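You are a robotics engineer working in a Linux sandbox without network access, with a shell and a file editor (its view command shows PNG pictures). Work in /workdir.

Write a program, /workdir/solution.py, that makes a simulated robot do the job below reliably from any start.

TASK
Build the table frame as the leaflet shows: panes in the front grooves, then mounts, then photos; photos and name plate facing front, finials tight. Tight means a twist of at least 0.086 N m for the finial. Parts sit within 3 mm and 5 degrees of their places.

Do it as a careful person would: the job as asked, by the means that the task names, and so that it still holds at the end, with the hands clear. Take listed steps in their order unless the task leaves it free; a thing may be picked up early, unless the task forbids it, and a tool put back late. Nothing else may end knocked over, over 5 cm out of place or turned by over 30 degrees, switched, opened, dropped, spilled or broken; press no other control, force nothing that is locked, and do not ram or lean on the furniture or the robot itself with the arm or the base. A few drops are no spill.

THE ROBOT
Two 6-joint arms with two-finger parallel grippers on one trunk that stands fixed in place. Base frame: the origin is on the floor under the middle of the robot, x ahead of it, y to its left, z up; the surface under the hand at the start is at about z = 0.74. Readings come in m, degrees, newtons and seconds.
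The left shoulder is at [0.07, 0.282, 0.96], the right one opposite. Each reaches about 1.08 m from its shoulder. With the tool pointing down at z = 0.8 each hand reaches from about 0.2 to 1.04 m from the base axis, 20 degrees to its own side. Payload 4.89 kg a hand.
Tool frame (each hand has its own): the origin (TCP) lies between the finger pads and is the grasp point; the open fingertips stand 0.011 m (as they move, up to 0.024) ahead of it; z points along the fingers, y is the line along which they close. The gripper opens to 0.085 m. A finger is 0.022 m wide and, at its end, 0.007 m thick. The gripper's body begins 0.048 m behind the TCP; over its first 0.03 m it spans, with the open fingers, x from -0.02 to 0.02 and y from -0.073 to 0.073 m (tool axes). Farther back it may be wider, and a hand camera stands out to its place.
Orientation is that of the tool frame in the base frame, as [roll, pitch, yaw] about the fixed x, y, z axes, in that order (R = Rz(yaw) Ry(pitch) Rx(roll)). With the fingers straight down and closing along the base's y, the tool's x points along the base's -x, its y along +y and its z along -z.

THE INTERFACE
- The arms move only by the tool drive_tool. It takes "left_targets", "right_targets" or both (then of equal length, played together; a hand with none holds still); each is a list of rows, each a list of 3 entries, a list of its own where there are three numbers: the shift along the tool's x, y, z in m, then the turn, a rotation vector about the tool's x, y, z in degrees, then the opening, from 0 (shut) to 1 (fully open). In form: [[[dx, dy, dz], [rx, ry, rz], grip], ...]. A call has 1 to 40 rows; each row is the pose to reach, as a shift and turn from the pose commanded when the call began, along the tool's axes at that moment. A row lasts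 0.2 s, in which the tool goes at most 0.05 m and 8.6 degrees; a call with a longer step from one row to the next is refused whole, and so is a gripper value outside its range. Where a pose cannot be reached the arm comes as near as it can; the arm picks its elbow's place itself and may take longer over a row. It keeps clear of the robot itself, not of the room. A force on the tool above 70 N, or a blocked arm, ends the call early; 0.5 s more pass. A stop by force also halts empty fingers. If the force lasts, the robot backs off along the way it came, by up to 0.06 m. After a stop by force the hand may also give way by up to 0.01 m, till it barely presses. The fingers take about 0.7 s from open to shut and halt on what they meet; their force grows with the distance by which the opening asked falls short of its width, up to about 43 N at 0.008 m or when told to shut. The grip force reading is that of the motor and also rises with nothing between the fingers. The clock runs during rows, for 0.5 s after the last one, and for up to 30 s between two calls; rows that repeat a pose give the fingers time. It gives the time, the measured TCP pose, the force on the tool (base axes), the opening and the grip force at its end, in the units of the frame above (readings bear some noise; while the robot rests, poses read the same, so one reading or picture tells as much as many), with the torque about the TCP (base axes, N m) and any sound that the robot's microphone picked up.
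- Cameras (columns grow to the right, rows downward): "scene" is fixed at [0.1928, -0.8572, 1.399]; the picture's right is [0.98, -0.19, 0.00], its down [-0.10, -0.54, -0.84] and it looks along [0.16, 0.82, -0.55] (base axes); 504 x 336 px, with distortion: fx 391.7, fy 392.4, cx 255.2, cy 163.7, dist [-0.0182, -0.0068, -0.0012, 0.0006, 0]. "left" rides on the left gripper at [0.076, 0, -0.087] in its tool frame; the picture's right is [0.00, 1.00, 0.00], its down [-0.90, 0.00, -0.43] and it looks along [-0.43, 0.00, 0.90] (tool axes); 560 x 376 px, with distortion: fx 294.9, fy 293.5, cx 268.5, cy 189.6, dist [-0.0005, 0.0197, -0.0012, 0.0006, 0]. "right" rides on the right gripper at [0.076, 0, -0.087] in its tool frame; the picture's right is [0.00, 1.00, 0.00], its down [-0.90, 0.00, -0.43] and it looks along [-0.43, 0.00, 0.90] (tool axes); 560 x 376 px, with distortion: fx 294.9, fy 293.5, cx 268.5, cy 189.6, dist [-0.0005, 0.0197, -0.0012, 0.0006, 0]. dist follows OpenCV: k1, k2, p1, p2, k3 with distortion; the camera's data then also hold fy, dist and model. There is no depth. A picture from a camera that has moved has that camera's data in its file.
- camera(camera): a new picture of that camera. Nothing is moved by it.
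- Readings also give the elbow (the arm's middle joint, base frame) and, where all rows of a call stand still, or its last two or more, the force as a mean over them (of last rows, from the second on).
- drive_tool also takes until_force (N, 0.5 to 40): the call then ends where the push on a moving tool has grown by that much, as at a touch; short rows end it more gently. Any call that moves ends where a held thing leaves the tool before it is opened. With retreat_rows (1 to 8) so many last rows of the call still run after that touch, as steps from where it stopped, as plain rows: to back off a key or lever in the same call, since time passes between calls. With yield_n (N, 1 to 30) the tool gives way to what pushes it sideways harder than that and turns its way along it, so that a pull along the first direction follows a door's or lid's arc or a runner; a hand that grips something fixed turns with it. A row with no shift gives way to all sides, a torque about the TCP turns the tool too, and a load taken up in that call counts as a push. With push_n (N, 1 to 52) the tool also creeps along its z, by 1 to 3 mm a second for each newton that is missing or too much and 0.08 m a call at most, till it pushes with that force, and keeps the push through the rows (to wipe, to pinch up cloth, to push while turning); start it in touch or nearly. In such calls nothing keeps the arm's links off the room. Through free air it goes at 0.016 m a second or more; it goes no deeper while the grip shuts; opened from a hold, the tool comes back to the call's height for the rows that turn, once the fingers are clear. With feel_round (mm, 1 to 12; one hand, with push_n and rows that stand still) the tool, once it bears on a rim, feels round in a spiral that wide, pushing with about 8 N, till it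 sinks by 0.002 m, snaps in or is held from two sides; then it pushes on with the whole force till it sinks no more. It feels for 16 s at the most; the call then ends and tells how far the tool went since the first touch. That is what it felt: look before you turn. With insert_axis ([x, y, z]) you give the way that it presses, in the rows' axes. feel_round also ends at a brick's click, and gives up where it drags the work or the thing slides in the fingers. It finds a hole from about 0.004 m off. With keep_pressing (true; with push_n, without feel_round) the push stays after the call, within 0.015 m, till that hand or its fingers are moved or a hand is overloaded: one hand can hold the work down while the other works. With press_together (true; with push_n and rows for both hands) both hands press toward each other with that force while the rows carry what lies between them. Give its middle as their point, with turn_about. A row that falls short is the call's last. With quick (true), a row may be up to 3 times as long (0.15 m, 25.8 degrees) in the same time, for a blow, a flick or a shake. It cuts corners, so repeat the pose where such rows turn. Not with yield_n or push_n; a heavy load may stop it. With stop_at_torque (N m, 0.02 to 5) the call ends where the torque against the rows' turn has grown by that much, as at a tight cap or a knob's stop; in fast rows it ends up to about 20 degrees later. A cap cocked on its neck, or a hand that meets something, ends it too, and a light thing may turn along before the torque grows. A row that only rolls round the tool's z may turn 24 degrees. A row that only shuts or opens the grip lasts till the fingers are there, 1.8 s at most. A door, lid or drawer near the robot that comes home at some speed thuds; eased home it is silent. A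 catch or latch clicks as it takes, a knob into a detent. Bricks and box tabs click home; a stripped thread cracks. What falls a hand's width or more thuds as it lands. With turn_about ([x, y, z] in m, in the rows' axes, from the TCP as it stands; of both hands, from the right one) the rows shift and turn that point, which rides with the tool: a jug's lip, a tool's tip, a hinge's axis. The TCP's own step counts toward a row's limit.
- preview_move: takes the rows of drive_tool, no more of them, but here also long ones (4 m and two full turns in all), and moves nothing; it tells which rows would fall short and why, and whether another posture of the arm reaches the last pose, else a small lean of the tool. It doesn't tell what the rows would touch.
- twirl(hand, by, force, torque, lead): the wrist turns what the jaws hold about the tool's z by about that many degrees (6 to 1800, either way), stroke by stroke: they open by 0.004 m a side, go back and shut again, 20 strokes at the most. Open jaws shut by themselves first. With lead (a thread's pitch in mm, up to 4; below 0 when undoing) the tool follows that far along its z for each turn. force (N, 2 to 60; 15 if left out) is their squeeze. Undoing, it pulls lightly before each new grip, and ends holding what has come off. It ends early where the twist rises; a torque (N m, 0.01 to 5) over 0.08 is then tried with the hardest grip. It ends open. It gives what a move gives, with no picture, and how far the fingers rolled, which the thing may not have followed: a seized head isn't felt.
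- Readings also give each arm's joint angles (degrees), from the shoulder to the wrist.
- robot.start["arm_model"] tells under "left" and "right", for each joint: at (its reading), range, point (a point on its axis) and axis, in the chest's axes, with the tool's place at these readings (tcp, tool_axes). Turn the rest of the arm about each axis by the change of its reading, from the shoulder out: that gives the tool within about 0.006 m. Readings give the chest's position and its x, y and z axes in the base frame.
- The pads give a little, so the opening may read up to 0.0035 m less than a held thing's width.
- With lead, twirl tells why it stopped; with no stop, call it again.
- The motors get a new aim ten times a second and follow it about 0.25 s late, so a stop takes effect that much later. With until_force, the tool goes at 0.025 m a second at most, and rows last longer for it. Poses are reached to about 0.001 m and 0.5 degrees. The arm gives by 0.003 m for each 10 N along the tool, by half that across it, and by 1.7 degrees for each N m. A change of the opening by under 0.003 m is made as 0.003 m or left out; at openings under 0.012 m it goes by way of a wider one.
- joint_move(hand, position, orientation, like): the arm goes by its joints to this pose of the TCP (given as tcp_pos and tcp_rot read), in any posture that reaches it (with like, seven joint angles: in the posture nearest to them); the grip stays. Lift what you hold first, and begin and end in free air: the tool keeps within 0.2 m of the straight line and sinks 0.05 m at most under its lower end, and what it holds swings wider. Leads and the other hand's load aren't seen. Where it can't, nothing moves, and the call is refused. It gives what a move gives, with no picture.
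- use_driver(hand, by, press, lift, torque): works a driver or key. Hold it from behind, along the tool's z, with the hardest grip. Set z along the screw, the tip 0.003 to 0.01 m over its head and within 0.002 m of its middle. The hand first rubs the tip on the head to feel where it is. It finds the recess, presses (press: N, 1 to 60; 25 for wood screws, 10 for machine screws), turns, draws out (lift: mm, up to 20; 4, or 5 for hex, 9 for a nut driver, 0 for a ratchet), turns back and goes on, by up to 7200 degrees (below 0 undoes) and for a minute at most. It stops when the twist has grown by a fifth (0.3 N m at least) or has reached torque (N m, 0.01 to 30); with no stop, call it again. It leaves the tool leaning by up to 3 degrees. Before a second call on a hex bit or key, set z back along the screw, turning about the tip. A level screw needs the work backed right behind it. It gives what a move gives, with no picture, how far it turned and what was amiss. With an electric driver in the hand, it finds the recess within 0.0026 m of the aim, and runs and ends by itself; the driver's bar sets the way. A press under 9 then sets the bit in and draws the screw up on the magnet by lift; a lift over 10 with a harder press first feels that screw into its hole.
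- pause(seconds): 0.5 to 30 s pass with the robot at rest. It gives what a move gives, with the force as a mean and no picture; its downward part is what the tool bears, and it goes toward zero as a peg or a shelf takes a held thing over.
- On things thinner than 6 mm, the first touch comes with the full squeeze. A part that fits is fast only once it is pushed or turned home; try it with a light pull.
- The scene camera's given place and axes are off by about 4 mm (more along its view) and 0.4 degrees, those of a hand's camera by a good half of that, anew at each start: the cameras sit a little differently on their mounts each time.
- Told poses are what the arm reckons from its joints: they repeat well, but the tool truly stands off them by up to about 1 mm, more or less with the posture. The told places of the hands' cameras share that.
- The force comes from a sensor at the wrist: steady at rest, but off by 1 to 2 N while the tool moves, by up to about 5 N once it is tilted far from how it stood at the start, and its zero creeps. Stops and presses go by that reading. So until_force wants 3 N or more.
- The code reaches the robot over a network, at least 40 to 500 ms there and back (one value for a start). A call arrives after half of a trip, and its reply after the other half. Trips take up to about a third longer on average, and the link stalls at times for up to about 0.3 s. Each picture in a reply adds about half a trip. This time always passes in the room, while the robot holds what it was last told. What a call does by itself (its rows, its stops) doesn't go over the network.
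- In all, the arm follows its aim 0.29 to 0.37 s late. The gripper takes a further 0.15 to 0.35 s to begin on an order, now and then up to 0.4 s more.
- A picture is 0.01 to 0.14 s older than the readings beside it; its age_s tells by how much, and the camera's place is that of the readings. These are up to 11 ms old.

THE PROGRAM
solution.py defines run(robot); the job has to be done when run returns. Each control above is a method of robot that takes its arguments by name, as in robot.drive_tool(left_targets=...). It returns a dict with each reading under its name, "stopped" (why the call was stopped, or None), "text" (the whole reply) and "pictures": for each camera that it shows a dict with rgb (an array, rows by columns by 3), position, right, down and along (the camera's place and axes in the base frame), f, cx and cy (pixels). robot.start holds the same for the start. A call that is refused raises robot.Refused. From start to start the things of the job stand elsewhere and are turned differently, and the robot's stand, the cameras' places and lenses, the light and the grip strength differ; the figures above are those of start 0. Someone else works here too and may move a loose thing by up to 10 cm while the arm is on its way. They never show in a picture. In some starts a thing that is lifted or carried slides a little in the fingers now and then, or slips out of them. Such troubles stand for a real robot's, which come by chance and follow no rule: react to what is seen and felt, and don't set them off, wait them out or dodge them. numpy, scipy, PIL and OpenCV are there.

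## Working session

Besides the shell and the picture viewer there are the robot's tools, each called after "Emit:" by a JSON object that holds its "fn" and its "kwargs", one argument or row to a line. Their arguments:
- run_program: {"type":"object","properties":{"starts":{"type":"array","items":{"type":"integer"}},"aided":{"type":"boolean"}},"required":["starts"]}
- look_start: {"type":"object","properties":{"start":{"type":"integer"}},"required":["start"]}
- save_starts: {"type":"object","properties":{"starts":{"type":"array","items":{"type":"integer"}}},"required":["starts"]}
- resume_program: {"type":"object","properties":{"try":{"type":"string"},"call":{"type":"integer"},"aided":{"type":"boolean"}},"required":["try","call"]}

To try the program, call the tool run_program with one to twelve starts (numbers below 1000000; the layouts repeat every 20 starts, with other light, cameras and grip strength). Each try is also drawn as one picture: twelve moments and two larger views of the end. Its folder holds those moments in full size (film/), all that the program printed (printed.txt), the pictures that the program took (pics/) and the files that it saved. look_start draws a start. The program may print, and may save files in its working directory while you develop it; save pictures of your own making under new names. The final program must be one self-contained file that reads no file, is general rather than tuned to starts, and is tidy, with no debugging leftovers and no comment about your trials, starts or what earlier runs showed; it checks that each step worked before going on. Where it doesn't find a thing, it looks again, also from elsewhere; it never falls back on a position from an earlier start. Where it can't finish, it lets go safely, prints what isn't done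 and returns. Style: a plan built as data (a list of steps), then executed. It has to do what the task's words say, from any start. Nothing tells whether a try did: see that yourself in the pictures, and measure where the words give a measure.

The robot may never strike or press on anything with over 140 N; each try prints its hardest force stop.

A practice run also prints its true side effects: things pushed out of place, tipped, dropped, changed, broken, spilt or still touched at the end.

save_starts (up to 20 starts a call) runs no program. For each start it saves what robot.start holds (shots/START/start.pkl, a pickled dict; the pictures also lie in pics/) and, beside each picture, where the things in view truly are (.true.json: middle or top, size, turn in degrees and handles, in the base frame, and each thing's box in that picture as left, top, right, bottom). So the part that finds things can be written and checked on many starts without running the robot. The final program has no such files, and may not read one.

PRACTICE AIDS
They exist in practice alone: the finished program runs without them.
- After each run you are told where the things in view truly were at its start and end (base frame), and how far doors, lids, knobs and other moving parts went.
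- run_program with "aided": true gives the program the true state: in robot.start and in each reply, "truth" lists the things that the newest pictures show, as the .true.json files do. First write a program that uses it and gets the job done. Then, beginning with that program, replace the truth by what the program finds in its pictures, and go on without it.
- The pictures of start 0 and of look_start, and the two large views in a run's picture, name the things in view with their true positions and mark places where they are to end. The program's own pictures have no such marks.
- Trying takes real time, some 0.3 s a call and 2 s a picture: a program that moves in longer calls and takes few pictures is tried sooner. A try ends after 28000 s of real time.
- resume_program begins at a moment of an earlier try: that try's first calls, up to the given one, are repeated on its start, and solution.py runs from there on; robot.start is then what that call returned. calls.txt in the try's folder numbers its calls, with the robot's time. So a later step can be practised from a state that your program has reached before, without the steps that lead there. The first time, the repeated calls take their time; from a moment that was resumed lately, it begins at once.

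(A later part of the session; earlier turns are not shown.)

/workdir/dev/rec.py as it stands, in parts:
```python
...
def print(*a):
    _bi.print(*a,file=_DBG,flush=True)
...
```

```bash
cd /workdir && cat dev/t53.py dev/t54.py dev/t52.py; grep -h "  take" runs/01[45]*/dbg.txt runs/018*/dbg.txt runs/022*/dbg.txt | sed -E 's/ \[.*//' | awk '{w=$NF; $NF=""; k=$0; a[k]=a[k]" "w} END{for(k in a){n=split(a[k],v," "); asort(v); s=""; for(i=1;i<=n;i++) if(v[i]!=v[i-1]) s=s" "v[i]; print k": "s}}'
```

```text
exec(open('/workdir/dev/h.py').read())
for run in sys.argv[1:]:
    log,files,S,dbg=rundata(run); cell=load(run,'survey'); mx=np.zeros(3); mn=9; my=0
    for i,(name,kw,o) in enumerate(log):
        if 'left_tcp_pos' not in o: continue
        cell.readings=o
        for arm in cell.arms.values():
            L=arm.posture(arm.tool).links
            mx=np.maximum(mx,(L*(1,arm.side,1)).max(0)); mn=min(mn,np.linalg.norm(L[:,:2]-(0.07,-0.282*arm.side),axis=1).min()); my=max(my,o[arm.name+'_elbow'][1]*arm.side)
    print(run,cell.base.pose.p,mx,round(mn,3),my)
exec(open('/workdir/dev/h.py').read())
np.set_printoptions(precision=3)
for f in sorted(glob.glob('/workdir/runs/01[1-8]*/log.pkl'))+sorted(glob.glob('/workdir/runs/022*/log.pkl')):
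    log=pickle.load(open(f,'rb')); cell=Cell(types.SimpleNamespace(start=log[0][2])); best={1:(0,),-1:(0,)}; hits=[]
    for i,(name,kw,o) in enumerate(log):
        if 'left_tcp_pos' not in o: continue
        cell.readings=o
        for s,arm in cell.arms.items():
            L=arm.posture(arm.tool).links; k=(L[:,1]*s).argmax()
            if 'leant' in o['text'] and arm.name+'_targets' in kw: hits.append((i,arm.name[0],L[k].round(3).tolist(),round(L[:,0].max(),3)))
            elif L[k,1]*s>best[s][0]: best[s]=(round(L[k,1]*s,3),i,L[k,[0,2]].round(2).tolist())
    print(f.split('/')[-2],best[1],best[-1],len(hits),hits[-2:])
exec(open('/workdir/dev/h.py').read())
import re
for run in sys.argv[1:]:
    log,files,S,dbg=rundata(run); cell=load(run,'survey'); seen=0
    for i,(name,kw,o) in enumerate(log):
        t=o.get('text','')
        if name=='drive_tool' and ('out of reach' in t or 'leant' in t or 'blocked' in t):
            h='left' if 'left_targets' in kw else 'right'; cell.readings=o; arm=cell.arms[1 if h=='left' else -1]
            prev=[l[2] for l in log[:i] if 'left_tcp_pos' in l[2]][-1]; cell.readings=prev; p0=arm.tool; cell.readings=o
            r=kw[h+'_targets'][-1]; goal=p0.nudged(np.r_[r[0],np.array(r[1])*DEG]); P=arm.posture(arm.tool); G=arm.posture(goal)
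            extra=[l for l in t.split('\n') if not l.startswith(('left','right','chest','clock','truth','done'))]
            print(run[-3:],i,h,'at',arm.tool.p.round(3),'z',arm.tool.R[:,2],'goal',goal.p.round(3),goal.R[:,2],'tw',round(G.twist),'span',round(G.span,2),'maxlink',P.links.max(0),o[h+'_joint angles'],'|',' '.join(extra)[:170]); seen+=1
            pass
take name plate :  2.0 2.1 5.6 6.0 30.0 69.2 69.9 70.0 70.1
take sunset photo :  2.7 2.8 2.9 12.8
take rail :  25.8 25.9 26.0 26.3 26.4
take hill photo :  2.7 2.8 2.9 3.1 3.2 4.8 8.1 10.1
take double post :  22.2 22.3 22.4 22.6 22.7 22.8 22.9 25.2
take finial :  1.9 4.4 10.0 11.2 11.6 18.4 18.7 19.9 20.0 20.1 20.3 20.4 20.5 20.6 20.7 20.8 20.9 21.1 21.2 21.3 21.7 27.1
take boat photo :  2.7 2.8 2.9
take pane :  2.3 2.4 2.5 6.0 9.9
take mount :  2.3 2.4 2.5 2.7 3.1 3.2 10.5 12.4
take end post :  19.9 22.2 22.3 22.4 22.5 22.6 22.7 22.8 22.9
```

View /workdir/start0/pics/000_scene.png

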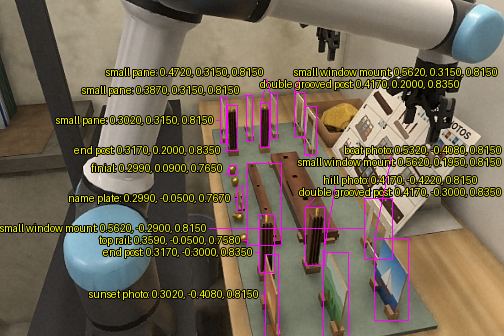

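```bash
cd /workdir && for f in runs/01[45]*/dbg.txt runs/018*/dbg.txt runs/022*/dbg.txt; do grep -nE -B3 -A6 "  take (name plate (5.6|6.0|30.0)|sunset photo 12.8|hill photo (4.8|8.1|10.1)|pane (6.0|9.9)|mount (10.5|12.4)|double post 25.2|finial 27.1)" $f | grep -E "room|take|lifted|watch|^[0-9]+-[a-z ]+ [0-9]:" | cut -c1-200 | sed "s|^|${f:5:12} |"; done; python3 dev/t53.py 022_start140 022_start141 022_start142 022_start143 018_start120 018_start121
```

```text
014_start16/ 15-  room 3.0 right [  0.    24.85  24.    69.28  69.28 -69.28] (34, 22.4) [ 0.35 -0.01 -0.94]
014_start16/ 16:  take double post 25.2 [-0.29 -0.58 -0.99  0.12  0.16 -0.1 ] [-2.1  0.1  3.4] 22.8
014_start16/ 18-  lifted 97 22.7 [-0.9 -0.4 -0.3] [  0.76 -28.57 -75.18   0.12   0.16  -0.1 ]
014_start16/ 19-  watch 0.73 [-0.    2.74  0.27 -0.5   0.1  -0.01] 22.7 101
014_start16/ 20-  watch 0.49 [ 0.04 -0.03  0.02  0.3   0.21 -0.07] 22.7 106
014_start16/ 85-  room 3.0 right [ -15.93   26.73  137.94 -116.4    96.82  -67.8 ] (21, 2.6) [-0.27  0.61 -0.74]
014_start16/ 86:  take hill photo 8.1 [ 0.32  0.74  0.12 -0.45  0.26  0.  ] [-0.4  0.  -0.2] 22.7
014_start16/ 88-  lifted 305 3.5999999999999996 [ 0.   0.2 -2.3] [-18.39  50.72 -59.34  -0.15   0.26   0.  ]
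014_start16/ 89-  watch 0.89 [ -0.34 -18.84  -0.86  -7.76   0.14  -0.04] 2.8 309
014_start16/ 90-  watch 0.84 [-0.43  0.14  0.13  0.16  0.16  0.14] 2.8 314
014_start16/ 215-  room 1.8 left [-20.47 -10.29  15.   -55.59  87.26 -87.26] (34, 30.0) [ 0.22 -0.17 -0.96]
014_start16/ 216:  take name plate 30.0 [-2.34  1.2   1.07 -0.12  0.03 -0.26] [0.7 0.7 0.4] 23.0
014_start16/ 218-  lifted 704 30.0 [ 0.8  1.3 -1. ] [-13.78 -17.63 -75.22  -0.12   0.03  -0.26]
014_start16/ 219-  watch 0.89 [-0.38  0.71 -0.03  0.53 -0.01 -1.87] 30.0 708
014_start16/ 220-  watch 0.88 [ 0.2  -0.25  0.17  0.04  0.5   0.16] 30.0 713
014_start16/ 222-name plate 1: the name plate cannot be passed to the other hand
014_start17/ 179-  room 2.8 right [ -14.18  -20.    134.18 -100.84  100.84  -41.77] (26, 2.6) [ 0.69 -0.   -0.73]
014_start17/ 180:  take pane 9.9 [-0.32  0.38 -0.59 -0.18  0.19 -0.03] [0.3 1.1 0.4] 21.1
014_start17/ 182-  lifted 582 9.7 [ 0.3  1.3 -2.8] [ -0.41 -54.1  -58.35  -0.28   0.19  -0.03]
014_start17/ 184-  watch 0.45 [ 0.08  0.1  -5.25 -0.11  0.03 -0.13] 2.8 586
014_start17/ 185-  watch 0.42 [ 0.01  2.48 -1.43  1.13  0.   -0.  ] 2.8 591
014_start17/ 186-pane 2: the pane cannot be made out in the hand
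014_start18/ 128-  room 3.0 right [-10.11 -49.89  63.5  -94.15 -49.01 -94.15] (25, 2.6) [ 0.33  0.82 -0.47]
014_start18/ 129:  take hill photo 10.1 [-0.96 -1.59 -1.82  0.73 -0.07  0.3 ] [-3.8 -2.1  4.1] 42.6
014_start18/ 131-  lifted 418 3.0999999999999996 [-7.8 -0.3 -2.5] [ 43.35 -55.01 -38.33   0.12  -0.93  -0.19]
014_start18/ 132-hill photo 1: the right arm did not get where it was sent (it fell short)
014_start18/ 133-  watch 0.81 [ -0.15 -12.21  -9.58 -16.58  -0.04   0.32] 2.7 428
014_start18/ 134-  watch 0.76 [ 0.4   0.69 -0.2   0.23  0.09 -0.58] 2.7 433
014_start19/ 198-  room 2.2 right [-15.93 -20.   139.43 100.84 100.84  41.77] (21, 2.6) [ 0.69  0.01 -0.73]
014_start19/ 199:  take pane 6.0 [-0.17 -0.03 -0.19  0.6   0.28 -0.15] [-2.9 -2.4  2.1] 40.9
014_start19/ 201-  lifted 661 6.0 [-2.8 -1.9  0.2] [ -0.27  54.93 -57.65   0.7    0.28  -0.15]
014_start19/ 203-pane 2: the pane slipped out of the fingers
014_start2/d 134-  room 2.2 right [-12.7  -20.   -14.63 -27.41  27.41 -86.94] (13, 2.6) [ 0.23  0.79 -0.57]
014_start2/d 135:  take hill photo 4.8 [-0.93  0.25  0.27  0.2  -0.02  0.16] [-1.3 -0.6  0.8] 36.5
014_start2/d 137-  lifted 567 3.2 [-0.8  0.2 -0.9] [ 16.46 -63.5  -45.18   0.     0.04   0.08]
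014_start2/d 138-  watch 0.49 [ 0.11  1.34  2.16 -0.85 -0.07  0.01] 2.8 572
014_start2/d 139-  watch 0.56 [-0.09 -0.09 -0.25 -0.23 -0.15  0.  ] 2.8 577
015_start100 201-  room 1.6 left [  12.68   -7.65   42.92  -90.73 -104.37    9.13] (18, 2.0) [ 0.4   0.35 -0.85]
015_start100 202:  take name plate 6.0 [-0.41  2.64 -1.55 -0.68 -0.25  0.04] [ 2.8 -2.1  4.5] 25.0
015_start100 204-  lifted 606 2.0 [ 1.  -0.2  0.4] [ 15.67  39.58 -67.9   -0.14  -0.07  -0.08]
015_start100 205-  watch 0.81 [ 0.1   3.88 -2.24  6.47  0.26  0.1 ] 2.0 610
015_start100 206-  watch 0.78 [-0.3  -0.05  0.48 -0.61  0.15 -0.55] 2.0 615
015_start102 277-  room 3.0 right [  15.16    0.     40.16 -100.84 -100.84   41.77] (22, 2.0) [ 0.32  0.   -0.95]
015_start102 278:  take name plate 5.6 [ 0.2   0.18 -1.61 -0.42  0.32  0.27] [-0.3 -0.6  5.3] 25.7
015_start102 280-  lifted 982 2.0 [-0.6  0.8 -1.1] [  0.29  24.82 -75.3   -0.02   0.32   0.27]
015_start102 281-  watch 0.77 [-0.18 -0.6  -4.   -0.42 -0.16 -0.44] 2.0 986
015_start102 282-  watch 0.6 [ 0.08  1.07  0.95 -0.04  0.08  0.2 ] 2.0 991
015_start104 250-  room 3.0 right [-22.62 -20.    15.    69.28  69.28  69.28] (42, 30.0) [ 0.43 -0.01 -0.9 ]
015_start104 251:  take name plate 30.0 [-0.13 -0.08 -0.03 -0.08  0.09  0.09] [-0.5 -0.5  1.2] 31.5
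015_start104 253-  lifted 834 30.0 [-0.5 -0.6 -0.6] [ 34.23   4.51 -71.8   -0.18   0.09   0.09]
015_start104 254-  watch 0.77 [ 0.26 -0.51  0.04  0.1  -0.08 -1.04] 30.0 838
015_start104 255-  watch 0.8 [-0.12 -0.04 -0.13 -0.47  0.53  0.91] 30.0 843
015_start108 185-  room 3.0 right [-20.24   9.12   2.44 -46.84  95.82 -73.52] (38, 21) [-0.42  0.01 -0.91]
015_start108 186:  take finial 27.1 [ 0.6  -0.12 -0.49  0.24  0.1  -0.09] [ 0.2 -0.4  0.7] 21.1
015_start108 190-  room 3.0 right [ -19.36   -0.      5.19 -142.8    -0.   -109.58] (34, 21) [ 0.25  0.05 -0.97]
015_start108 191-  take finial 21.1 [ 0.47  0.27 -0.17 -0.3  -0.1   0.01] [-0.2 -1.7  3.7] 20.5
022_start140 96-  room 3.0 right [-13.18   0.   131.18 100.84 100.84  41.77] (28, 2.6) [-0.55 -0.02 -0.84]
022_start140 97:  take sunset photo 12.8 [ 0.19 -0.35 -1.31  0.54  0.06 -0.18] [-0.6  2.9  3.9] 28.7
022_start140 99-  lifted 329 2.9 [-1.4  3.6  0. ] [ -0.91 -43.63 -67.03  -0.17  -0.03  -0.12]
022_start140 100-  watch 0.81 [-0.24  0.4  -5.11  0.27  0.2   0.19] 2.9 333
022_start140 101-  watch 0.81 [ 0.33  0.7   0.24  0.3  -0.17  0.04] 2.9 338
022_start142 119-  room 3.0 left [  0.     0.   135.01 127.28 127.28   0.  ] (20, 2.6) [ 0.01  0.02 -1.  ]
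022_start142 120:  take mount 12.4 [ 0.39  0.23  1.09 -0.2   0.22  0.12] [ 0.1 -0.1  2.8] 23.0
022_start142 122-  lifted 403 12.399999999999999 [-0.2 -0.6 -2.2] [  1.26   0.75 -77.11  -0.09   0.02   0.02]
022_start142 124-  watch 0.41 [ 0.1  12.83 -9.67 -3.32  0.07  0.15] 12.4 407
022_start142 125-mount 3: the mount cannot be made out in the hand
022_start142 126-  watch 0.41 [-0.32 14.82 -9.5  -0.2   0.07 -0.17] 12.4 415
022_start142 185-  room 3.0 left [-10.11   0.   132.44 107.28 107.28  33.83] (25, 2.6) [-0.35  0.28 -0.89]
022_start142 186:  take mount 10.5 [ 1.3  -1.11 -1.54  0.44  0.11 -0.25] [2.6 1.6 2.5] 22.3
022_start142 188-  lifted 556 2.5 [ 0.3  1.8 -1.4] [ 14.49 -34.28 -71.34   0.24   0.02  -0.21]
022_start142 189-  watch 0.79 [-0.13 -9.01 10.53 -6.12  0.07 -0.2 ] 2.5 560
022_start142 190-  watch 0.72 [-0.27  0.89 -0.53  1.42  0.09  0.08] 2.5 565
022_start142 192-  watch 0.8 [ 0.1  -0.55  0.32 -0.51 -0.08  0.04] 2.5 570
022_start140 [ 0.46 -0.05  0.78] [0.65 0.55 1.44] 0.254 0.4821
022_start141 [ 0.46 -0.05  0.78] [0.67 0.53 1.42] 0.284 0.474
022_start142 [ 0.46 -0.1   0.78] [0.8  0.58 1.43] 0.215 0.494
022_start143 [ 0.46 -0.05  0.78] [0.67 0.53 1.46] 0.093 0.503
018_start120 [ 0.46 -0.05  0.78] [0.65 0.52 1.41] 0.318 0.4831
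018_start121 [ 0.46 -0.05  0.78] [0.62 0.52 1.41] 0.237 0.483
```

```bash
cd /workdir && python3 dev/t54.py; grep -nE "UNDONE|Stopping|GAVE|DROP|^[a-z ]+ [0-9]: " runs/022*/dbg.txt | cut -c1-170
```

```text
011_start0 (np.float64(0.481), 1, [0.29, 1.36]) (np.float64(0.525), 313, [0.27, 1.36]) 0 []
011_start4 (np.float64(0.49), 0, [0.55, 1.31]) (np.float64(0.525), 6, [0.28, 1.36]) 3 [(410, 'l', [0.28, 0.381, 0.829], np.float64(0.347)), (411, 'l', [0.281, 0.382, 0.829], np.float64(0.348))]
011_start5 (np.float64(0.481), 5, [0.29, 1.36]) (np.float64(0.525), 126, [0.27, 1.36]) 0 []
011_start7 (np.float64(0.481), 2, [0.29, 1.36]) (np.float64(0.525), 320, [0.28, 1.36]) 3 [(421, 'l', [0.301, 0.348, 0.837], np.float64(0.346)), (422, 'l', [0.281, 0.376, 0.865], np.float64(0.347))]
011_start9 (np.float64(0.481), 6, [0.29, 1.36]) (np.float64(0.524), 237, [0.28, 1.36]) 0 []
012_start2 (np.float64(0.481), 5, [0.29, 1.36]) (np.float64(0.556), 6, [0.27, 1.36]) 0 []
012_start3 (np.float64(0.481), 1, [0.29, 1.36]) (np.float64(0.525), 93, [0.28, 1.36]) 0 []
012_start6 (np.float64(0.48), 2, [0.29, 1.36]) (np.float64(0.525), 171, [0.28, 1.36]) 0 []
012_start8 (np.float64(0.481), 5, [0.29, 1.36]) (np.float64(0.525), 130, [0.28, 1.36]) 0 []
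013_start1 (np.float64(0.532), 0, [0.55, 1.33]) (np.float64(0.527), 739, [0.28, 1.36]) 0 []
013_start10 (np.float64(0.481), 6, [0.29, 1.36]) (np.float64(0.525), 504, [0.27, 1.36]) 0 []
013_start12 (np.float64(0.482), 5, [0.29, 1.36]) (np.float64(0.525), 447, [0.27, 1.36]) 0 []
013_start13 (np.float64(0.481), 5, [0.29, 1.36]) (np.float64(0.525), 195, [0.28, 1.36]) 0 []
013_start14 (np.float64(0.53), 0, [0.52, 1.3]) (np.float64(0.525), 593, [0.28, 1.36]) 0 []
013_start3 (np.float64(0.481), 1, [0.29, 1.36]) (np.float64(0.525), 40, [0.27, 1.36]) 0 []
014_start15 (np.float64(0.481), 6, [0.29, 1.36]) (np.float64(0.555), 158, [0.27, 1.41]) 0 []
014_start16 (np.float64(0.494), 745, [0.31, 1.29]) (np.float64(0.592), 299, [0.37, 1.07]) 0 []
014_start17 (np.float64(0.504), 0, [0.44, 1.24]) (np.float64(0.543), 269, [0.28, 1.28]) 0 []
014_start18 (np.float64(0.52), 273, [0.2, 1.06]) (np.float64(0.69), 412, [0.23, 1.01]) 2 [(226, 'l', [0.298, 0.033, 1.197], np.float64(0.391)), (228, 'l', [0.31, 0.233, 1.38], np.float64(0.47))]
014_start19 (np.float64(0.489), 0, [0.52, 1.33]) (np.float64(0.525), 19, [0.28, 1.36]) 0 []
014_start2 (np.float64(0.481), 5, [0.29, 1.36]) (np.float64(0.712), 560, [0.27, 1.05]) 0 []
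015_start100 (np.float64(0.525), 153, [0.27, 1.36]) (np.float64(0.524), 681, [0.27, 1.36]) 0 []
015_start102 (np.float64(0.546), 1174, [0.36, 1.06]) (np.float64(0.554), 816, [0.28, 1.26]) 0 []
015_start104 (np.float64(0.546), 721, [0.68, 1.08]) (np.float64(0.524), 815, [0.27, 1.36]) 0 []
015_start106 (np.float64(0.525), 548, [0.27, 1.36]) (np.float64(0.525), 228, [0.27, 1.36]) 0 []
015_start108 (np.float64(0.525), 252, [0.27, 1.36]) (np.float64(0.525), 37, [0.27, 1.36]) 0 []
016_start108 (np.float64(0.524), 120, [0.27, 1.36]) (np.float64(0.525), 24, [0.27, 1.36]) 0 []
017_start108 (np.float64(0.524), 32, [0.27, 1.36]) (np.float64(0.524), 98, [0.27, 1.36]) 0 []
018_start120 (np.float64(0.525), 544, [0.27, 1.36]) (np.float64(0.525), 31, [0.29, 1.26]) 0 []
018_start121 (np.float64(0.525), 590, [0.27, 1.36]) (np.float64(0.525), 402, [0.27, 1.36]) 0 []
018_start122 (np.float64(0.525), 333, [0.27, 1.36]) (np.float64(0.556), 31, [0.28, 1.26]) 0 []
018_start123 (np.float64(0.525), 248, [0.27, 1.36]) (np.float64(0.525), 224, [0.28, 1.36]) 0 []
018_start124 (np.float64(0.554), 0, [0.52, 1.31]) (np.float64(0.525), 428, [0.27, 1.36]) 0 []
018_start125 (np.float64(0.524), 154, [0.27, 1.36]) (np.float64(0.525), 556, [0.27, 1.36]) 0 []
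018_start126 (np.float64(0.531), 1, [0.52, 1.32]) (np.float64(0.525), 31, [0.29, 1.26]) 0 []
018_start127 (np.float64(0.525), 280, [0.28, 1.36]) (np.float64(0.524), 239, [0.27, 1.36]) 0 []
022_start140 (np.float64(0.525), 1785, [0.27, 1.36]) (np.float64(0.552), 266, [0.39, 1.29]) 0 []
022_start141 (np.float64(0.525), 311, [0.27, 1.36]) (np.float64(0.525), 101, [0.27, 1.36]) 0 []
022_start142 (np.float64(0.525), 1091, [0.27, 1.36]) (np.float64(0.576), 176, [0.27, 1.28]) 20 [(728, 'l', [0.416, 0.553, 1.271], np.float64(0.538)), (729, 'l', [0.419, 0.545, 1.276], np.float64(0.539))]
022_start143 (np.float64(0.534), 0, [0.55, 1.26]) (np.float64(0.525), 806, [0.27, 1.36]) 0 []
runs/022_start140/dbg.txt:16:  DROP end post [-145.37 -250.27  166.55]
runs/022_start140/dbg.txt:17:end post 4: dropped
runs/022_start140/dbg.txt:45:  DROP end post [-144.58  249.87  166.51]
runs/022_start140/dbg.txt:46:end post 1: dropped
runs/022_start140/dbg.txt:63:  DROP hill photo [  7.43 101.05 159.26]
runs/022_start140/dbg.txt:64:hill photo 1: dropped
runs/022_start140/dbg.txt:72:  DROP boat photo [  70.37 -357.67    9.65]
runs/022_start140/dbg.txt:73:boat photo 2: dropped
runs/022_start140/dbg.txt:90:  DROP sunset photo [ -96.82 -261.56  180.85]
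runs/022_start140/dbg.txt:91:sunset photo 3: dropped
runs/022_start140/dbg.txt:117:  DROP mount [  0.17 101.47 180.9 ]
runs/022_start140/dbg.txt:118:mount 1: dropped
runs/022_start140/dbg.txt:195:  DROP rail [-102.95   -0.37   29.86]
runs/022_start140/dbg.txt:196:rail 1: dropped
runs/022_start140/dbg.txt:212:  DROP finial [-162.69   80.04   25.63]
runs/022_start140/dbg.txt:213:finial 2: dropped
runs/022_start140/dbg.txt:233:  DROP finial [-172.96  -68.64   38.4 ]
runs/022_start140/dbg.txt:234:finial 1: dropped
runs/022_start140/dbg.txt:262:  DROP finial [-174.54 -143.34   52.16]
runs/022_start140/dbg.txt:263:finial 3: dropped
runs/022_start140/dbg.txt:310:finial 4: the fingers did not get hold of the finial
runs/022_start140/dbg.txt:332:  DROP finial [-159.73   23.7    45.85]
runs/022_start140/dbg.txt:333:finial 4: dropped
runs/022_start140/dbg.txt:341:finial 4: the fingers did not get hold of the finial
runs/022_start140/dbg.txt:347:finial 4: the finial is no longer where it was
runs/022_start140/dbg.txt:352:finial 4: the fingers did not get hold of the finial
runs/022_start140/dbg.txt:372:finial 4: the fingers met something on the way to the finial
runs/022_start140/dbg.txt:394:finial 4: the fingers did not get hold of the finial
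runs/022_start140/dbg.txt:414:finial 4: the fingers met something on the way to the finial
runs/022_start140/dbg.txt:434:finial 4: the fingers met something on the way to the finial
runs/022_start140/dbg.txt:454:finial 4: the fingers met something on the way to the finial
runs/022_start140/dbg.txt:474:finial 4: the fingers met something on the way to the finial
runs/022_start140/dbg.txt:494:finial 4: the fingers met something on the way to the finial
runs/022_start140/dbg.txt:495:  GAVE UP the finial could not be fitted in 12 attempts
runs/022_start140/dbg.txt:498:name plate 1: the name plate is no longer where it was
runs/022_start140/dbg.txt:507:name plate 1: the fingers did not get hold of the name plate
runs/022_start140/dbg.txt:514:name plate 1: the fingers did not get hold of the name plate
runs/022_start140/dbg.txt:519:  GAVE UP the name plate lies where the fingers cannot get at it
runs/022_start141/dbg.txt:8:  DROP double post [  0.83 -50.44  32.05]
runs/022_start141/dbg.txt:9:double post 3: dropped
runs/022_start141/dbg.txt:18:  DROP end post [ -90.32 -213.41  201.02]
runs/022_start141/dbg.txt:19:end post 4: dropped
runs/022_start141/dbg.txt:52:end post 1: the fingers did not get hold of the end post
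runs/022_start141/dbg.txt:59:end post 1: the fingers did not get hold of the end post
runs/022_start141/dbg.txt:66:end post 1: the fingers did not get hold of the end post
runs/022_start141/dbg.txt:73:end post 1: the fingers did not get hold of the end post
runs/022_start141/dbg.txt:88:end post 1: the fingers did not get hold of the end post
runs/022_start141/dbg.txt:101:  GAVE UP the end post lies where the fingers cannot get at it
runs/022_start142/dbg.txt:43:  DROP hill photo [ -45.54 -371.93   10.  ]
runs/022_start142/dbg.txt:44:hill photo 1: dropped
runs/022_start142/dbg.txt:71:  DROP sunset photo [   6.05 -101.52  157.95]
runs/022_start142/dbg.txt:72:sunset photo 3: dropped
runs/022_start142/dbg.txt:81:  DROP mount [ 60.76 187.87 180.93]
runs/022_start142/dbg.txt:82:mount 1: dropped
runs/022_start142/dbg.txt:112:  DROP mount [   0.88 -101.07  181.  ]
runs/022_start142/dbg.txt:113:mount 3: dropped
runs/022_start142/dbg.txt:125:mount 3: the mount cannot be made out in the hand
runs/022_start142/dbg.txt:127:mount 3: the mount cannot be made out in the hand
runs/022_start142/dbg.txt:129:mount 3: the mount cannot be made out in the hand
runs/022_start142/dbg.txt:136:mount 3: the left arm did not get where it was sent (stopped in row 8 (left hand): the arm was blocked; the commanded pose is now the measur
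runs/022_start142/dbg.txt:144:mount 3: the left arm did not get where it was sent (stopped in row 22 (left hand): the force on the tool passed its limit at 70 N (the read
runs/022_start142/dbg.txt:152:mount 3: the left arm did not get where it was sent (stopped in row 8 (left hand): the force on the tool passed its limit at 70 N (the readi
runs/022_start142/dbg.txt:160:mount 3: the left arm did not get where it was sent (stopped in row 8 (left hand): the force on the tool passed its limit at 70 N (the readi
runs/022_start142/dbg.txt:168:mount 3: the left arm did not get where it was sent (stopped in row 23 (left hand): the arm was blocked; the commanded pose is now the measu
runs/022_start142/dbg.txt:176:mount 3: the left arm did not get where it was sent (stopped in row 23 (left hand): the arm was blocked (hand on something outside); the com
runs/022_start142/dbg.txt:179:mount 3: the left arm did not get where it was sent (stopped in row 2 (left hand): the arm was blocked; the commanded pose is now the measur
runs/022_start142/dbg.txt:206:pane 1: the pane does not sit right
runs/022_start142/dbg.txt:214:pane 1: the fingers did not get hold of the pane
runs/022_start142/dbg.txt:219:  GAVE UP the pane lies where the fingers cannot get at it
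runs/022_start142/dbg.txt:224:  DROP pane [-74.97 366.38 181.77]
runs/022_start142/dbg.txt:225:pane 2: dropped
runs/022_start142/dbg.txt:232:pane 2: the left arm did not get where it was sent (stopped in row 31 (left hand): the arm was blocked (forearm on something outside); the c
runs/022_start142/dbg.txt:240:pane 2: the left arm did not get where it was sent (stopped in row 13 (left hand): the arm was blocked (forearm on something outside); the c
runs/022_start142/dbg.txt:248:pane 2: the left arm did not get where it was sent (stopped in row 29 (left hand): the arm was blocked (forearm on something outside); the c
runs/022_start142/dbg.txt:261:pane 2: the pane does not sit right
runs/022_start142/dbg.txt:267:  GAVE UP the pane lies where the fingers cannot get at it
runs/022_start142/dbg.txt:275:  GAVE UP the pane lies where the fingers cannot get at it
runs/022_start142/dbg.txt:280:  DROP rail [-103.74    0.44   29.74]
runs/022_start142/dbg.txt:281:rail 1: dropped
runs/022_start142/dbg.txt:298:  DROP finial [  0.59  50.3  165.3 ]
runs/022_start142/dbg.txt:299:finial 2: dropped
runs/022_start142/dbg.txt:308:finial 2: the finial does not come tight
runs/022_start142/dbg.txt:317:finial 2: the finial does not come tight
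runs/022_start142/dbg.txt:334:finial 2: the finial does not come tight
runs/022_start142/dbg.txt:345:finial 2: the finial does not come tight
runs/022_start142/dbg.txt:356:finial 2: the finial does not come tight
runs/022_start142/dbg.txt:371:finial 2: the finial does not come tight
runs/022_start142/dbg.txt:382:finial 2: the finial does not come tight
runs/022_start142/dbg.txt:399:finial 2: the finial does not come tight
runs/022_start142/dbg.txt:408:finial 2: the finial does not come tight
runs/022_start142/dbg.txt:425:finial 2: the finial does not come tight
runs/022_start142/dbg.txt:442:finial 2: the finial does not come tight
runs/022_start142/dbg.txt:443:  GAVE UP the finial could not be fitted in 12 attempts
runs/022_start142/dbg.txt:448:  DROP finial [-163.37  -80.44   25.55]
runs/022_start142/dbg.txt:449:finial 1: dropped
runs/022_start142/dbg.txt:470:  DROP finial [  0.16 -50.98 165.79]
runs/022_start142/dbg.txt:471:finial 3: dropped
runs/022_start142/dbg.txt:480:finial 3: the finial does not come tight
runs/022_start142/dbg.txt:491:finial 3: the finial does not come tight
runs/022_start142/dbg.txt:508:finial 3: the finial does not come tight
runs/022_start142/dbg.txt:525:finial 3: the finial does not come tight
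runs/022_start142/dbg.txt:536:finial 3: the finial does not come tight
runs/022_start142/dbg.txt:547:finial 3: the finial does not come tight
runs/022_start142/dbg.txt:564:finial 3: the finial does not come tight
runs/022_start142/dbg.txt:581:finial 3: the finial does not come tight
runs/022_start142/dbg.txt:598:finial 3: the finial does not come tight
runs/022_start142/dbg.txt:609:finial 3: the finial does not come tight
runs/022_start142/dbg.txt:618:finial 3: the finial does not come tight
runs/022_start142/dbg.txt:619:  GAVE UP the finial could not be fitted in 12 attempts
runs/022_start142/dbg.txt:645:  DROP name plate [-27.75  -0.42  -5.54]
runs/022_start142/dbg.txt:646:name plate 1: dropped
runs/022_start142/dbg.txt:652:  GAVE UP the name plate lies where the fingers cannot get at it
runs/022_start143/dbg.txt:17:  DROP end post [-145.17 -249.87  201.27]
runs/022_start143/dbg.txt:18:end post 4: dropped
runs/022_start143/dbg.txt:25:end post 4: the fingers did not get hold of the end post
runs/022_start143/dbg.txt:100:  DROP mount [ 100.12 -240.25   10.34]
runs/022_start143/dbg.txt:101:mount 2: dropped
runs/022_start143/dbg.txt:154:  DROP rail [  0.25  -0.08 149.13]
runs/022_start143/dbg.txt:155:rail 1: dropped
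runs/022_start143/dbg.txt:176:  DROP finial [  0.16 150.95 164.21]
runs/022_start143/dbg.txt:177:finial 1: dropped
runs/022_start143/dbg.txt:191:finial 3: the fingers did not get hold of the finial
runs/022_start143/dbg.txt:199:  DROP finial [-115.52 -100.86   20.9 ]
runs/022_start143/dbg.txt:200:finial 3: dropped
runs/022_start143/dbg.txt:220:finial 4: the left arm did not get where it was sent (out of reach)
runs/022_start143/dbg.txt:226:finial 4: the left arm did not get where it was sent (out of reach)
runs/022_start143/dbg.txt:237:  DROP finial [-145.11 -146.81  225.72]
runs/022_start143/dbg.txt:238:finial 4: dropped
runs/022_start143/dbg.txt:260:finial 4: the finial slipped out of the fingers
runs/022_start143/dbg.txt:268:finial 4: the fingers did not get hold of the finial
runs/022_start143/dbg.txt:276:finial 4: the fingers did not get hold of the finial
runs/022_start143/dbg.txt:281:finial 4: the finial is no longer where it was
runs/022_start143/dbg.txt:286:finial 4: the fingers did not get hold of the finial
runs/022_start143/dbg.txt:294:finial 4: the fingers did not get hold of the finial
runs/022_start143/dbg.txt:301:finial 4: the fingers did not get hold of the finial
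runs/022_start143/dbg.txt:309:finial 4: the fingers did not get hold of the finial
runs/022_start143/dbg.txt:316:finial 4: the fingers did not get hold of the finial
runs/022_start143/dbg.txt:317:  GAVE UP the finial could not be fitted in 12 attempts
runs/022_start143/dbg.txt:320:name plate 1: the name plate is no longer where it was
runs/022_start143/dbg.txt:323:name plate 1: the name plate is no longer where it was
runs/022_start143/dbg.txt:326:name plate 1: the name plate is no longer where it was
runs/022_start143/dbg.txt:329:name plate 1: the name plate is no longer where it was
runs/022_start143/dbg.txt:339:  DROP name plate [-123.13    3.22   -0.9 ]
runs/022_start143/dbg.txt:340:name plate 1: dropped
runs/022_start143/dbg.txt:355:name plate 1: the left arm did not get where it was sent (out of reach)
```

```bash
cd /workdir && grep -n "no longer" runs/0[01]*/dbg.txt | cut -c1-150 | head -20; grep -h "  inspect" runs/01[1-8]*/dbg.txt | python3 -c "
import sys,re,numpy as np,collections
D=collections.defaultdict(list)
for l in sys.stdin:
    m=re.match(r'\s*inspect ([a-z ]+) ([0-9.]+) \[(.*?)\] \[(.*?)\]',l)
    if m: D[m.group(1)].append((float(m.group(2)),np.linalg.norm(np.array(m.group(4).split(),float)[:2])))
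for k,v in D.items(): v=np.array(v); print(k,len(v),'min share',v[:,0].min(),'max shifts',np.sort(v[:,1])[-4:].round(1))
"; grep -n "examine" runs/0*/dbg.txt | cut -c1-110; grep -nE "UNDONE|Stopping|GAVE|^[a-z ]+ [0-9]: " runs/018*/dbg.txt runs/015*/dbg.txt| cut -c1-170
```

```text
runs/013_start14/dbg.txt:196:finial 3: the finial is no longer where it was
runs/013_start3/dbg.txt:208:finial 4: the finial is no longer where it was
runs/014_start16/dbg.txt:189:finial 2: the finial is no longer where it was
runs/014_start16/dbg.txt:232:name plate 1: the name plate is no longer where it was
runs/018_start121/dbg.txt:187:finial 4: the finial is no longer where it was
runs/018_start121/dbg.txt:190:finial 4: the finial is no longer where it was
runs/018_start121/dbg.txt:205:finial 4: the finial is no longer where it was
runs/018_start121/dbg.txt:208:finial 4: the finial is no longer where it was
runs/018_start121/dbg.txt:211:finial 4: the finial is no longer where it was
runs/018_start121/dbg.txt:214:finial 4: the finial is no longer where it was
runs/018_start121/dbg.txt:217:finial 4: the finial is no longer where it was
runs/018_start121/dbg.txt:220:finial 4: the finial is no longer where it was
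double post 67 min share 0.57 max shifts [0.5 0.6 0.7 0.7]
end post 69 min share 0.53 max shifts [0.5 0.5 0.9 4.8]
hill photo 35 min share 0.68 max shifts [0.7 0.8 0.8 0.8]
boat photo 33 min share 0.55 max shifts [0.7 0.7 1.3 1.4]
sunset photo 30 min share 0.81 max shifts [0.6 0.6 0.7 0.8]
mount 89 min share 0.7 max shifts [0.8 0.8 0.9 1.3]
pane 79 min share 0.58 max shifts [1.6 1.7 2.4 3.6]
rail 28 min share 0.81 max shifts [0.7 0.7 0.7 0.9]
finial 141 min share 0.06 max shifts [5.5 7.3 8.  8.8]
name plate 20 min share 0.33 max shifts [0.8 0.8 0.9 1.6]
runs/013_start1/dbg.txt:11:  examine [0. 0. 0. 0. 0. 0. 0. 0.] [  0.74   1.05 138.28 126.95 127.13  -0.66]
runs/013_start1/dbg.txt:29:  examine [0. 0. 0. 0. 0. 0. 0. 0.] [ -0.83   0.66 137.51 127.17 126.78  -0.07]
runs/013_start1/dbg.txt:47:  examine [0. 0. 0. 0. 0. 0. 0. 0.] [   1.89   -0.69  138.19 -127.36 -126.67   -0.0
runs/013_start1/dbg.txt:65:  examine [0. 0. 0. 0. 0. 0. 0. 0.] [   1.57    0.48  137.98 -126.81 -127.7     0.5
runs/013_start10/dbg.txt:11:  examine [0. 0. 0. 0. 0. 0. 0. 0.] [  -0.51   -0.22  138.72 -126.99 -127.44   -0.
runs/013_start10/dbg.txt:29:  examine [0. 0. 0. 0. 0. 0. 0. 0.] [   0.19   -0.96  138.72 -126.95 -127.13   -0.
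runs/013_start10/dbg.txt:47:  examine [0. 0. 0. 0. 0. 0. 0. 0.] [ -0.94   0.56 138.   126.21 127.75   0.01]
runs/013_start10/dbg.txt:65:  examine [0. 0. 0. 0. 0. 0. 0. 0.] [ -0.88   0.03 138.83 127.25 126.9    0.42]
runs/013_start12/dbg.txt:11:  examine [0. 0. 0. 0. 0. 0. 0. 0.] [ -0.3   -0.48 138.58 126.81 127.6    0.6 ]
runs/013_start12/dbg.txt:29:  examine [0. 0. 0. 0. 0. 0. 0. 0.] [  0.55   0.52 137.26 127.19 127.24  -0.33]
runs/013_start12/dbg.txt:47:  examine [0. 0. 0. 0. 0. 0. 0. 0.] [ -0.47   0.11 138.57 126.68 127.64   0.2 ]
runs/013_start12/dbg.txt:65:  examine [0. 0. 0. 0. 0. 0. 0. 0.] [ -0.97  -0.56 138.56 126.71 127.54   0.98]
runs/013_start13/dbg.txt:11:  examine [0. 0. 0. 0. 0. 0. 0. 0.] [  0.17   0.68 138.4  127.08 127.04  -0.34]
runs/013_start13/dbg.txt:29:  examine [0. 0. 0. 0. 0. 0. 0. 0.] [ -0.14   0.33 138.53 127.23 127.2   -0.13]
runs/013_start13/dbg.txt:47:  examine [0. 0. 0. 0. 0. 0. 0. 0.] [  -0.29   -0.27  138.61 -127.38 -127.16   -0.
runs/013_start13/dbg.txt:65:  examine [0. 0. 0. 0. 0. 0. 0. 0.] [ -0.48   0.75 139.04 126.87 126.94  -0.06]
runs/013_start14/dbg.txt:11:  examine [0. 0. 0. 0. 0. 0. 0. 0.] [   1.01   -0.5   138.8  -126.92 -127.01    0.
runs/013_start14/dbg.txt:29:  examine [0. 0. 0. 0. 0. 0. 0. 0.] [ -0.74  -0.15 138.05 126.72 127.66   0.36]
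runs/013_start14/dbg.txt:47:  examine [0. 0. 0. 0. 0. 0. 0. 0.] [   0.23   -1.05  139.24 -126.84 -127.26   -0.
runs/013_start14/dbg.txt:65:  examine [0. 0. 0. 0. 0. 0. 0. 0.] [ -1.12   0.4  138.24 127.   126.96   0.2 ]
runs/013_start3/dbg.txt:11:  examine [0. 0. 0. 0. 0. 0. 0. 0.] [  1.06   0.28 138.84 126.82 127.69  -0.29]
runs/013_start3/dbg.txt:29:  examine [0. 0. 0. 0. 0. 0. 0. 0.] [   0.51   -0.35  138.5  -126.72 -127.38    0.1
runs/013_start3/dbg.txt:47:  examine [0. 0. 0. 0. 0. 0. 0. 0.] [  -0.45   -0.21  138.51 -126.7  -127.83   -0.1
runs/013_start3/dbg.txt:65:  examine [0. 0. 0. 0. 0. 0. 0. 0.] [  -0.25   -0.67  138.58 -126.56 -127.87   -0.6
runs/014_start16/dbg.txt:21:  examine [0. 0. 0. 0. 0. 0. 0. 0.] [ 23.94   0.04  23.18 -69.63 -69.36  68.83]
runs/014_start16/dbg.txt:47:  examine [0. 0. 0. 0. 0. 0. 0. 0.] [-22.84   0.02  17.69   0.19  90.38   0.4 ]
runs/014_start16/dbg.txt:91:  examine [ 0.16  1.09 -0.16 -1.09] [ -18.44    0.77  149.09 -117.72  118.04  -18.
runs/014_start16/dbg.txt:221:  examine [ 0.07  0.04  0.47 -0.05] [-15.97  14.87  12.77  56.52 -85.39  86.73]
runs/014_start16/dbg.txt:225:  examine [ 0.4  -0.04  0.04  0.02] [-16.61 -15.2   14.18 -55.86 -87.98 -86.69]
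runs/014_start17/dbg.txt:21:  examine [0. 0. 0. 0. 0. 0. 0. 0.] [ -0.22  -0.15 134.65 127.37 127.04   0.22]
runs/014_start17/dbg.txt:139:  examine [0. 0. 0. 0.] [  -3.06    0.19  133.34 -127.33 -127.22    0.08]
runs/014_start18/dbg.txt:31:  examine [0. 0. 0. 0. 0. 0. 0. 0.] [   1.24    0.48  133.98 -126.91 -127.53    0.
runs/014_start18/dbg.txt:90:  examine [0. 0. 0. 0. 0. 0. 0. 0.] [-24.15   0.13  15.62  67.86  67.49  70.5 ]
runs/014_start18/dbg.txt:135:  examine [-1.16 -0.03  1.16  0.03] [-72.49   0.25  41.78  56.91  57.18  76.04]
runs/014_start18/dbg.txt:185:  examine [0. 0. 0. 0.] [ -4.96   0.3  132.53 127.27 126.72   0.49]
runs/014_start19/dbg.txt:21:  examine [0. 0. 0. 0. 0. 0. 0. 0.] [   0.48   -0.16  134.16 -127.08 -127.3    -0.
runs/014_start19/dbg.txt:49:  examine [0. 0. 0. 0. 0. 0. 0. 0.] [  1.89   0.58 122.83 127.18 127.29  -0.54]
runs/014_start19/dbg.txt:81:  examine [0. 0. 0. 0. 0. 0. 0. 0.] [ -1.66  -0.11 135.03 127.11 126.96   0.54]
runs/014_start19/dbg.txt:109:  examine [-1.07 -0.03  1.07  0.03] [-63.47   0.24  50.7   69.52  69.53  68.98]
runs/014_start19/dbg.txt:160:  examine [0. 0. 0. 0.] [ -0.63   0.18 133.77 127.45 127.07   0.01]
runs/014_start2/dbg.txt:32:  examine [0. 0. 0. 0. 0. 0. 0. 0.] [-22.58  -0.02  19.24  70.51  69.58  69.4 ]
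runs/014_start2/dbg.txt:106:  examine [0. 0. 0. 0. 0. 0. 0. 0.] [-20.43   0.03   5.73  50.49  51.07  78.83]
runs/014_start2/dbg.txt:140:  examine [-0.5   0.24  0.5  -0.24] [-20.3    0.02  19.49  -0.7   -1.04  90.01]
runs/015_start100/dbg.txt:207:  examine [ 0.    0.04 -0.01  0.15] [ -7.9   -0.19  48.07 116.65 117.74  19.83]
runs/015_start100/dbg.txt:215:  examine [0.44 0.02 0.01 0.04] [ 15.4    0.04  41.42 -68.95 -69.58  69.77]
runs/015_start100/dbg.txt:221:  examine [ 0.38  0.05  0.04 -0.03] [ 17.32   0.12  40.36 -66.61 -67.5   71.4 ]
runs/015_start102/dbg.txt:283:  examine [-0.06 -0.04 -0.01  0.12] [  0.06  -0.1   49.12 126.64 127.18   0.65]
runs/015_start102/dbg.txt:291:  examine [ 0.31  0.11 -0.09  0.07] [-14.11   0.01  40.33  69.66  69.78  69.15]
runs/015_start102/dbg.txt:297:  examine [ 0.31  0.18 -0.04  0.04] [-13.89  -0.07  40.57  69.38  69.79  69.33]
runs/015_start104/dbg.txt:256:  examine [0.37 0.   0.17 0.  ] [ 19.55 -15.09  22.81 -69.11 -68.94 -69.93]
runs/015_start106/dbg.txt:143:  examine [1.68 1.68 1.94 1.94] [  -1.      0.28   26.76 -126.6   127.49   -0.13
runs/015_start106/dbg.txt:220:  examine [ 0.65  0.01  0.1  -0.01] [   5.29    0.07   31.77   -0.04 -158.36   -
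runs/018_start122/dbg.txt:58:  examine [1.6  1.6  0.78 0.78 1.5  1.5  0.7  0.7 ] [ -4.59  -0.21 141.84 126.05 
runs/021_start127/dbg.txt:33:  examine [1.26 1.26 1.26 1.26] [ 65.27   0.04  50.48 -69.19 -69.06  69.22]
runs/022_start140/dbg.txt:102:  examine [ 0.5  -0.07 -0.5   0.07] [   0.92    0.09  141.58 -127.22 -126.72    
runs/022_start140/dbg.txt:130:  examine [1.45 1.45 1.45 1.45] [ -19.38   -0.11  132.31 -127.15 -127.34    0.1 
runs/022_start142/dbg.txt:92:  examine [1.54 1.54 1.54 1.54] [   0.17   -0.4   132.37 -127.18 -127.01   -0.05]
runs/022_start142/dbg.txt:191:  examine [1.51 1.51 1.51 1.51] [ -9.56  -0.4  126.15 124.8  125.08   5.33]
runs/022_start143/dbg.txt:36:  examine [1.75 0.79 0.83 0.88 0.68 1.51 0.67 0.64] [   1.75    0.11  119.51 -127
runs/022_start143/dbg.txt:351:  examine [0.   0.02 0.   0.45] [-17.83   0.03  16.68  -0.02  90.18  -0.11]
runs/022_start143/dbg.txt:358:  examine [0.   0.1  0.25 0.  ] [ -7.05   0.03  -4.76 -35.41 -34.83  84.88]
runs/018_start120/dbg.txt:199:name plate 1: the name plate does not sit right
runs/018_start120/dbg.txt:203:UNDONE []
runs/018_start121/dbg.txt:181:finial 4: the finial slipped out of the fingers
runs/018_start121/dbg.txt:187:finial 4: the finial is no longer where it was
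runs/018_start121/dbg.txt:190:finial 4: the finial is no longer where it was
runs/018_start121/dbg.txt:196:finial 4: the finial cannot be made out in the hand
runs/018_start121/dbg.txt:198:finial 4: the finial cannot be made out in the hand
runs/018_start121/dbg.txt:200:finial 4: the finial cannot be made out in the hand
runs/018_start121/dbg.txt:205:finial 4: the finial is no longer where it was
runs/018_start121/dbg.txt:208:finial 4: the finial is no longer where it was
runs/018_start121/dbg.txt:211:finial 4: the finial is no longer where it was
runs/018_start121/dbg.txt:214:finial 4: the finial is no longer where it was
runs/018_start121/dbg.txt:217:finial 4: the finial is no longer where it was
runs/018_start121/dbg.txt:220:finial 4: the finial is no longer where it was
runs/018_start121/dbg.txt:221:Stopping: the finial could not be fitted in 12 attempts
runs/018_start121/dbg.txt:233:UNDONE ['finial 4', 'name plate 1']
runs/018_start122/dbg.txt:55:double post 2: the double post does not go in
runs/018_start122/dbg.txt:130:mount 3: the mount slipped out of the fingers
runs/018_start122/dbg.txt:174:rail 1: the rail slipped out of the fingers
runs/018_start122/dbg.txt:243:UNDONE []
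runs/018_start123/dbg.txt:220:UNDONE []
runs/018_start124/dbg.txt:116:pane 3: the pane slipped out of the fingers
runs/018_start124/dbg.txt:157:finial 1: the fingers met something on the way to the finial
runs/018_start124/dbg.txt:163:finial 1: the fingers met something on the way to the finial
runs/018_start124/dbg.txt:169:finial 1: the fingers met something on the way to the finial
runs/018_start124/dbg.txt:175:finial 1: the fingers met something on the way to the finial
runs/018_start124/dbg.txt:184:finial 1: the finial slipped out of the fingers
runs/018_start124/dbg.txt:192:finial 1: the fingers did not get hold of the finial
runs/018_start124/dbg.txt:199:finial 1: the fingers did not get hold of the finial
runs/018_start124/dbg.txt:206:finial 1: the fingers did not get hold of the finial
runs/018_start124/dbg.txt:213:finial 1: the fingers did not get hold of the finial
runs/018_start124/dbg.txt:221:finial 1: the fingers did not get hold of the finial
runs/018_start124/dbg.txt:228:finial 1: the fingers did not get hold of the finial
runs/018_start124/dbg.txt:236:finial 1: the fingers did not get hold of the finial
runs/018_start124/dbg.txt:237:Stopping: the finial could not be fitted in 12 attempts
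runs/018_start124/dbg.txt:249:UNDONE ['finial 1', 'finial 3', 'finial 4', 'name plate 1']
runs/018_start125/dbg.txt:194:UNDONE []
runs/018_start126/dbg.txt:165:finial 3: the finial does not sit right
runs/018_start126/dbg.txt:196:UNDONE []
runs/018_start127/dbg.txt:80:mount 2: the mount slipped out of the fingers
runs/018_start127/dbg.txt:85:Stopping: the mount lies where the fingers cannot get at it
runs/018_start127/dbg.txt:108:UNDONE ['mount 2', 'mount 3', 'pane 1', 'pane 2', 'pane 3', 'rail 1', 'finial 2', 'finial 1', 'finial 3', 'finial 4', 'name plate 1']
runs/015_start100/dbg.txt:196:name plate 1: dropped
runs/015_start100/dbg.txt:212:name plate 1: the fingers did not get hold of the name plate
runs/015_start100/dbg.txt:218:name plate 1: the fingers did not get hold of the name plate
runs/015_start102/dbg.txt:131:rail 1: dropped
runs/015_start102/dbg.txt:148:finial 2: dropped
runs/015_start102/dbg.txt:163:finial 2: the finial does not come tight
runs/015_start102/dbg.txt:170:finial 2: the fingers met something on the way to the finial
runs/015_start102/dbg.txt:178:finial 2: the finial cannot be made out in the hand
runs/015_start102/dbg.txt:180:finial 2: the finial cannot be made out in the hand
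runs/015_start102/dbg.txt:182:finial 2: the finial cannot be made out in the hand
runs/015_start102/dbg.txt:195:finial 2: the finial does not come tight
runs/015_start102/dbg.txt:201:  GAVE UP the finial lies where the fingers cannot get at it
runs/015_start102/dbg.txt:207:finial 1: dropped
runs/015_start102/dbg.txt:256:finial 4: the fingers met something on the way to the finial
runs/015_start102/dbg.txt:266:  GAVE UP the finial lies where the fingers cannot get at it
runs/015_start102/dbg.txt:272:name plate 1: dropped
runs/015_start102/dbg.txt:288:name plate 1: the fingers did not get hold of the name plate
runs/015_start102/dbg.txt:294:name plate 1: the fingers did not get hold of the name plate
runs/015_start102/dbg.txt:300:name plate 1: the fingers did not get hold of the name plate
runs/015_start102/dbg.txt:307:name plate 1: the fingers did not get hold of the name plate
runs/015_start102/dbg.txt:314:name plate 1: the fingers did not get hold of the name plate
runs/015_start102/dbg.txt:321:name plate 1: the fingers did not get hold of the name plate
runs/015_start102/dbg.txt:328:name plate 1: the fingers did not get hold of the name plate
runs/015_start102/dbg.txt:335:name plate 1: the fingers did not get hold of the name plate
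runs/015_start102/dbg.txt:342:name plate 1: the fingers did not get hold of the name plate
runs/015_start102/dbg.txt:349:name plate 1: the fingers did not get hold of the name plate
runs/015_start102/dbg.txt:356:name plate 1: the fingers did not get hold of the name plate
runs/015_start102/dbg.txt:357:  GAVE UP the name plate could not be fitted in 12 attempts
runs/015_start104/dbg.txt:128:rail 1: dropped
runs/015_start104/dbg.txt:137:rail 1: the rail slipped out of the fingers
runs/015_start104/dbg.txt:144:rail 1: the fingers did not get hold of the rail
runs/015_start104/dbg.txt:150:  GAVE UP the rail lies where the fingers cannot get at it
runs/015_start104/dbg.txt:178:finial 1: the finial slipped out of the fingers
runs/015_start104/dbg.txt:211:finial 4: dropped
runs/015_start104/dbg.txt:218:finial 4: the fingers did not get hold of the finial
runs/015_start104/dbg.txt:244:name plate 1: dropped
runs/015_start106/dbg.txt:123:rail 1: the fingers met something on the way to the rail
runs/015_start106/dbg.txt:132:rail 1: dropped
runs/015_start106/dbg.txt:190:finial 4: dropped
runs/015_start106/dbg.txt:210:name plate 1: dropped
runs/015_start108/dbg.txt:125:rail 1: dropped
runs/015_start108/dbg.txt:210:name plate 1: dropped
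runs/015_start108/dbg.txt:216:  GAVE UP the name plate lies where the fingers cannot get at it
```

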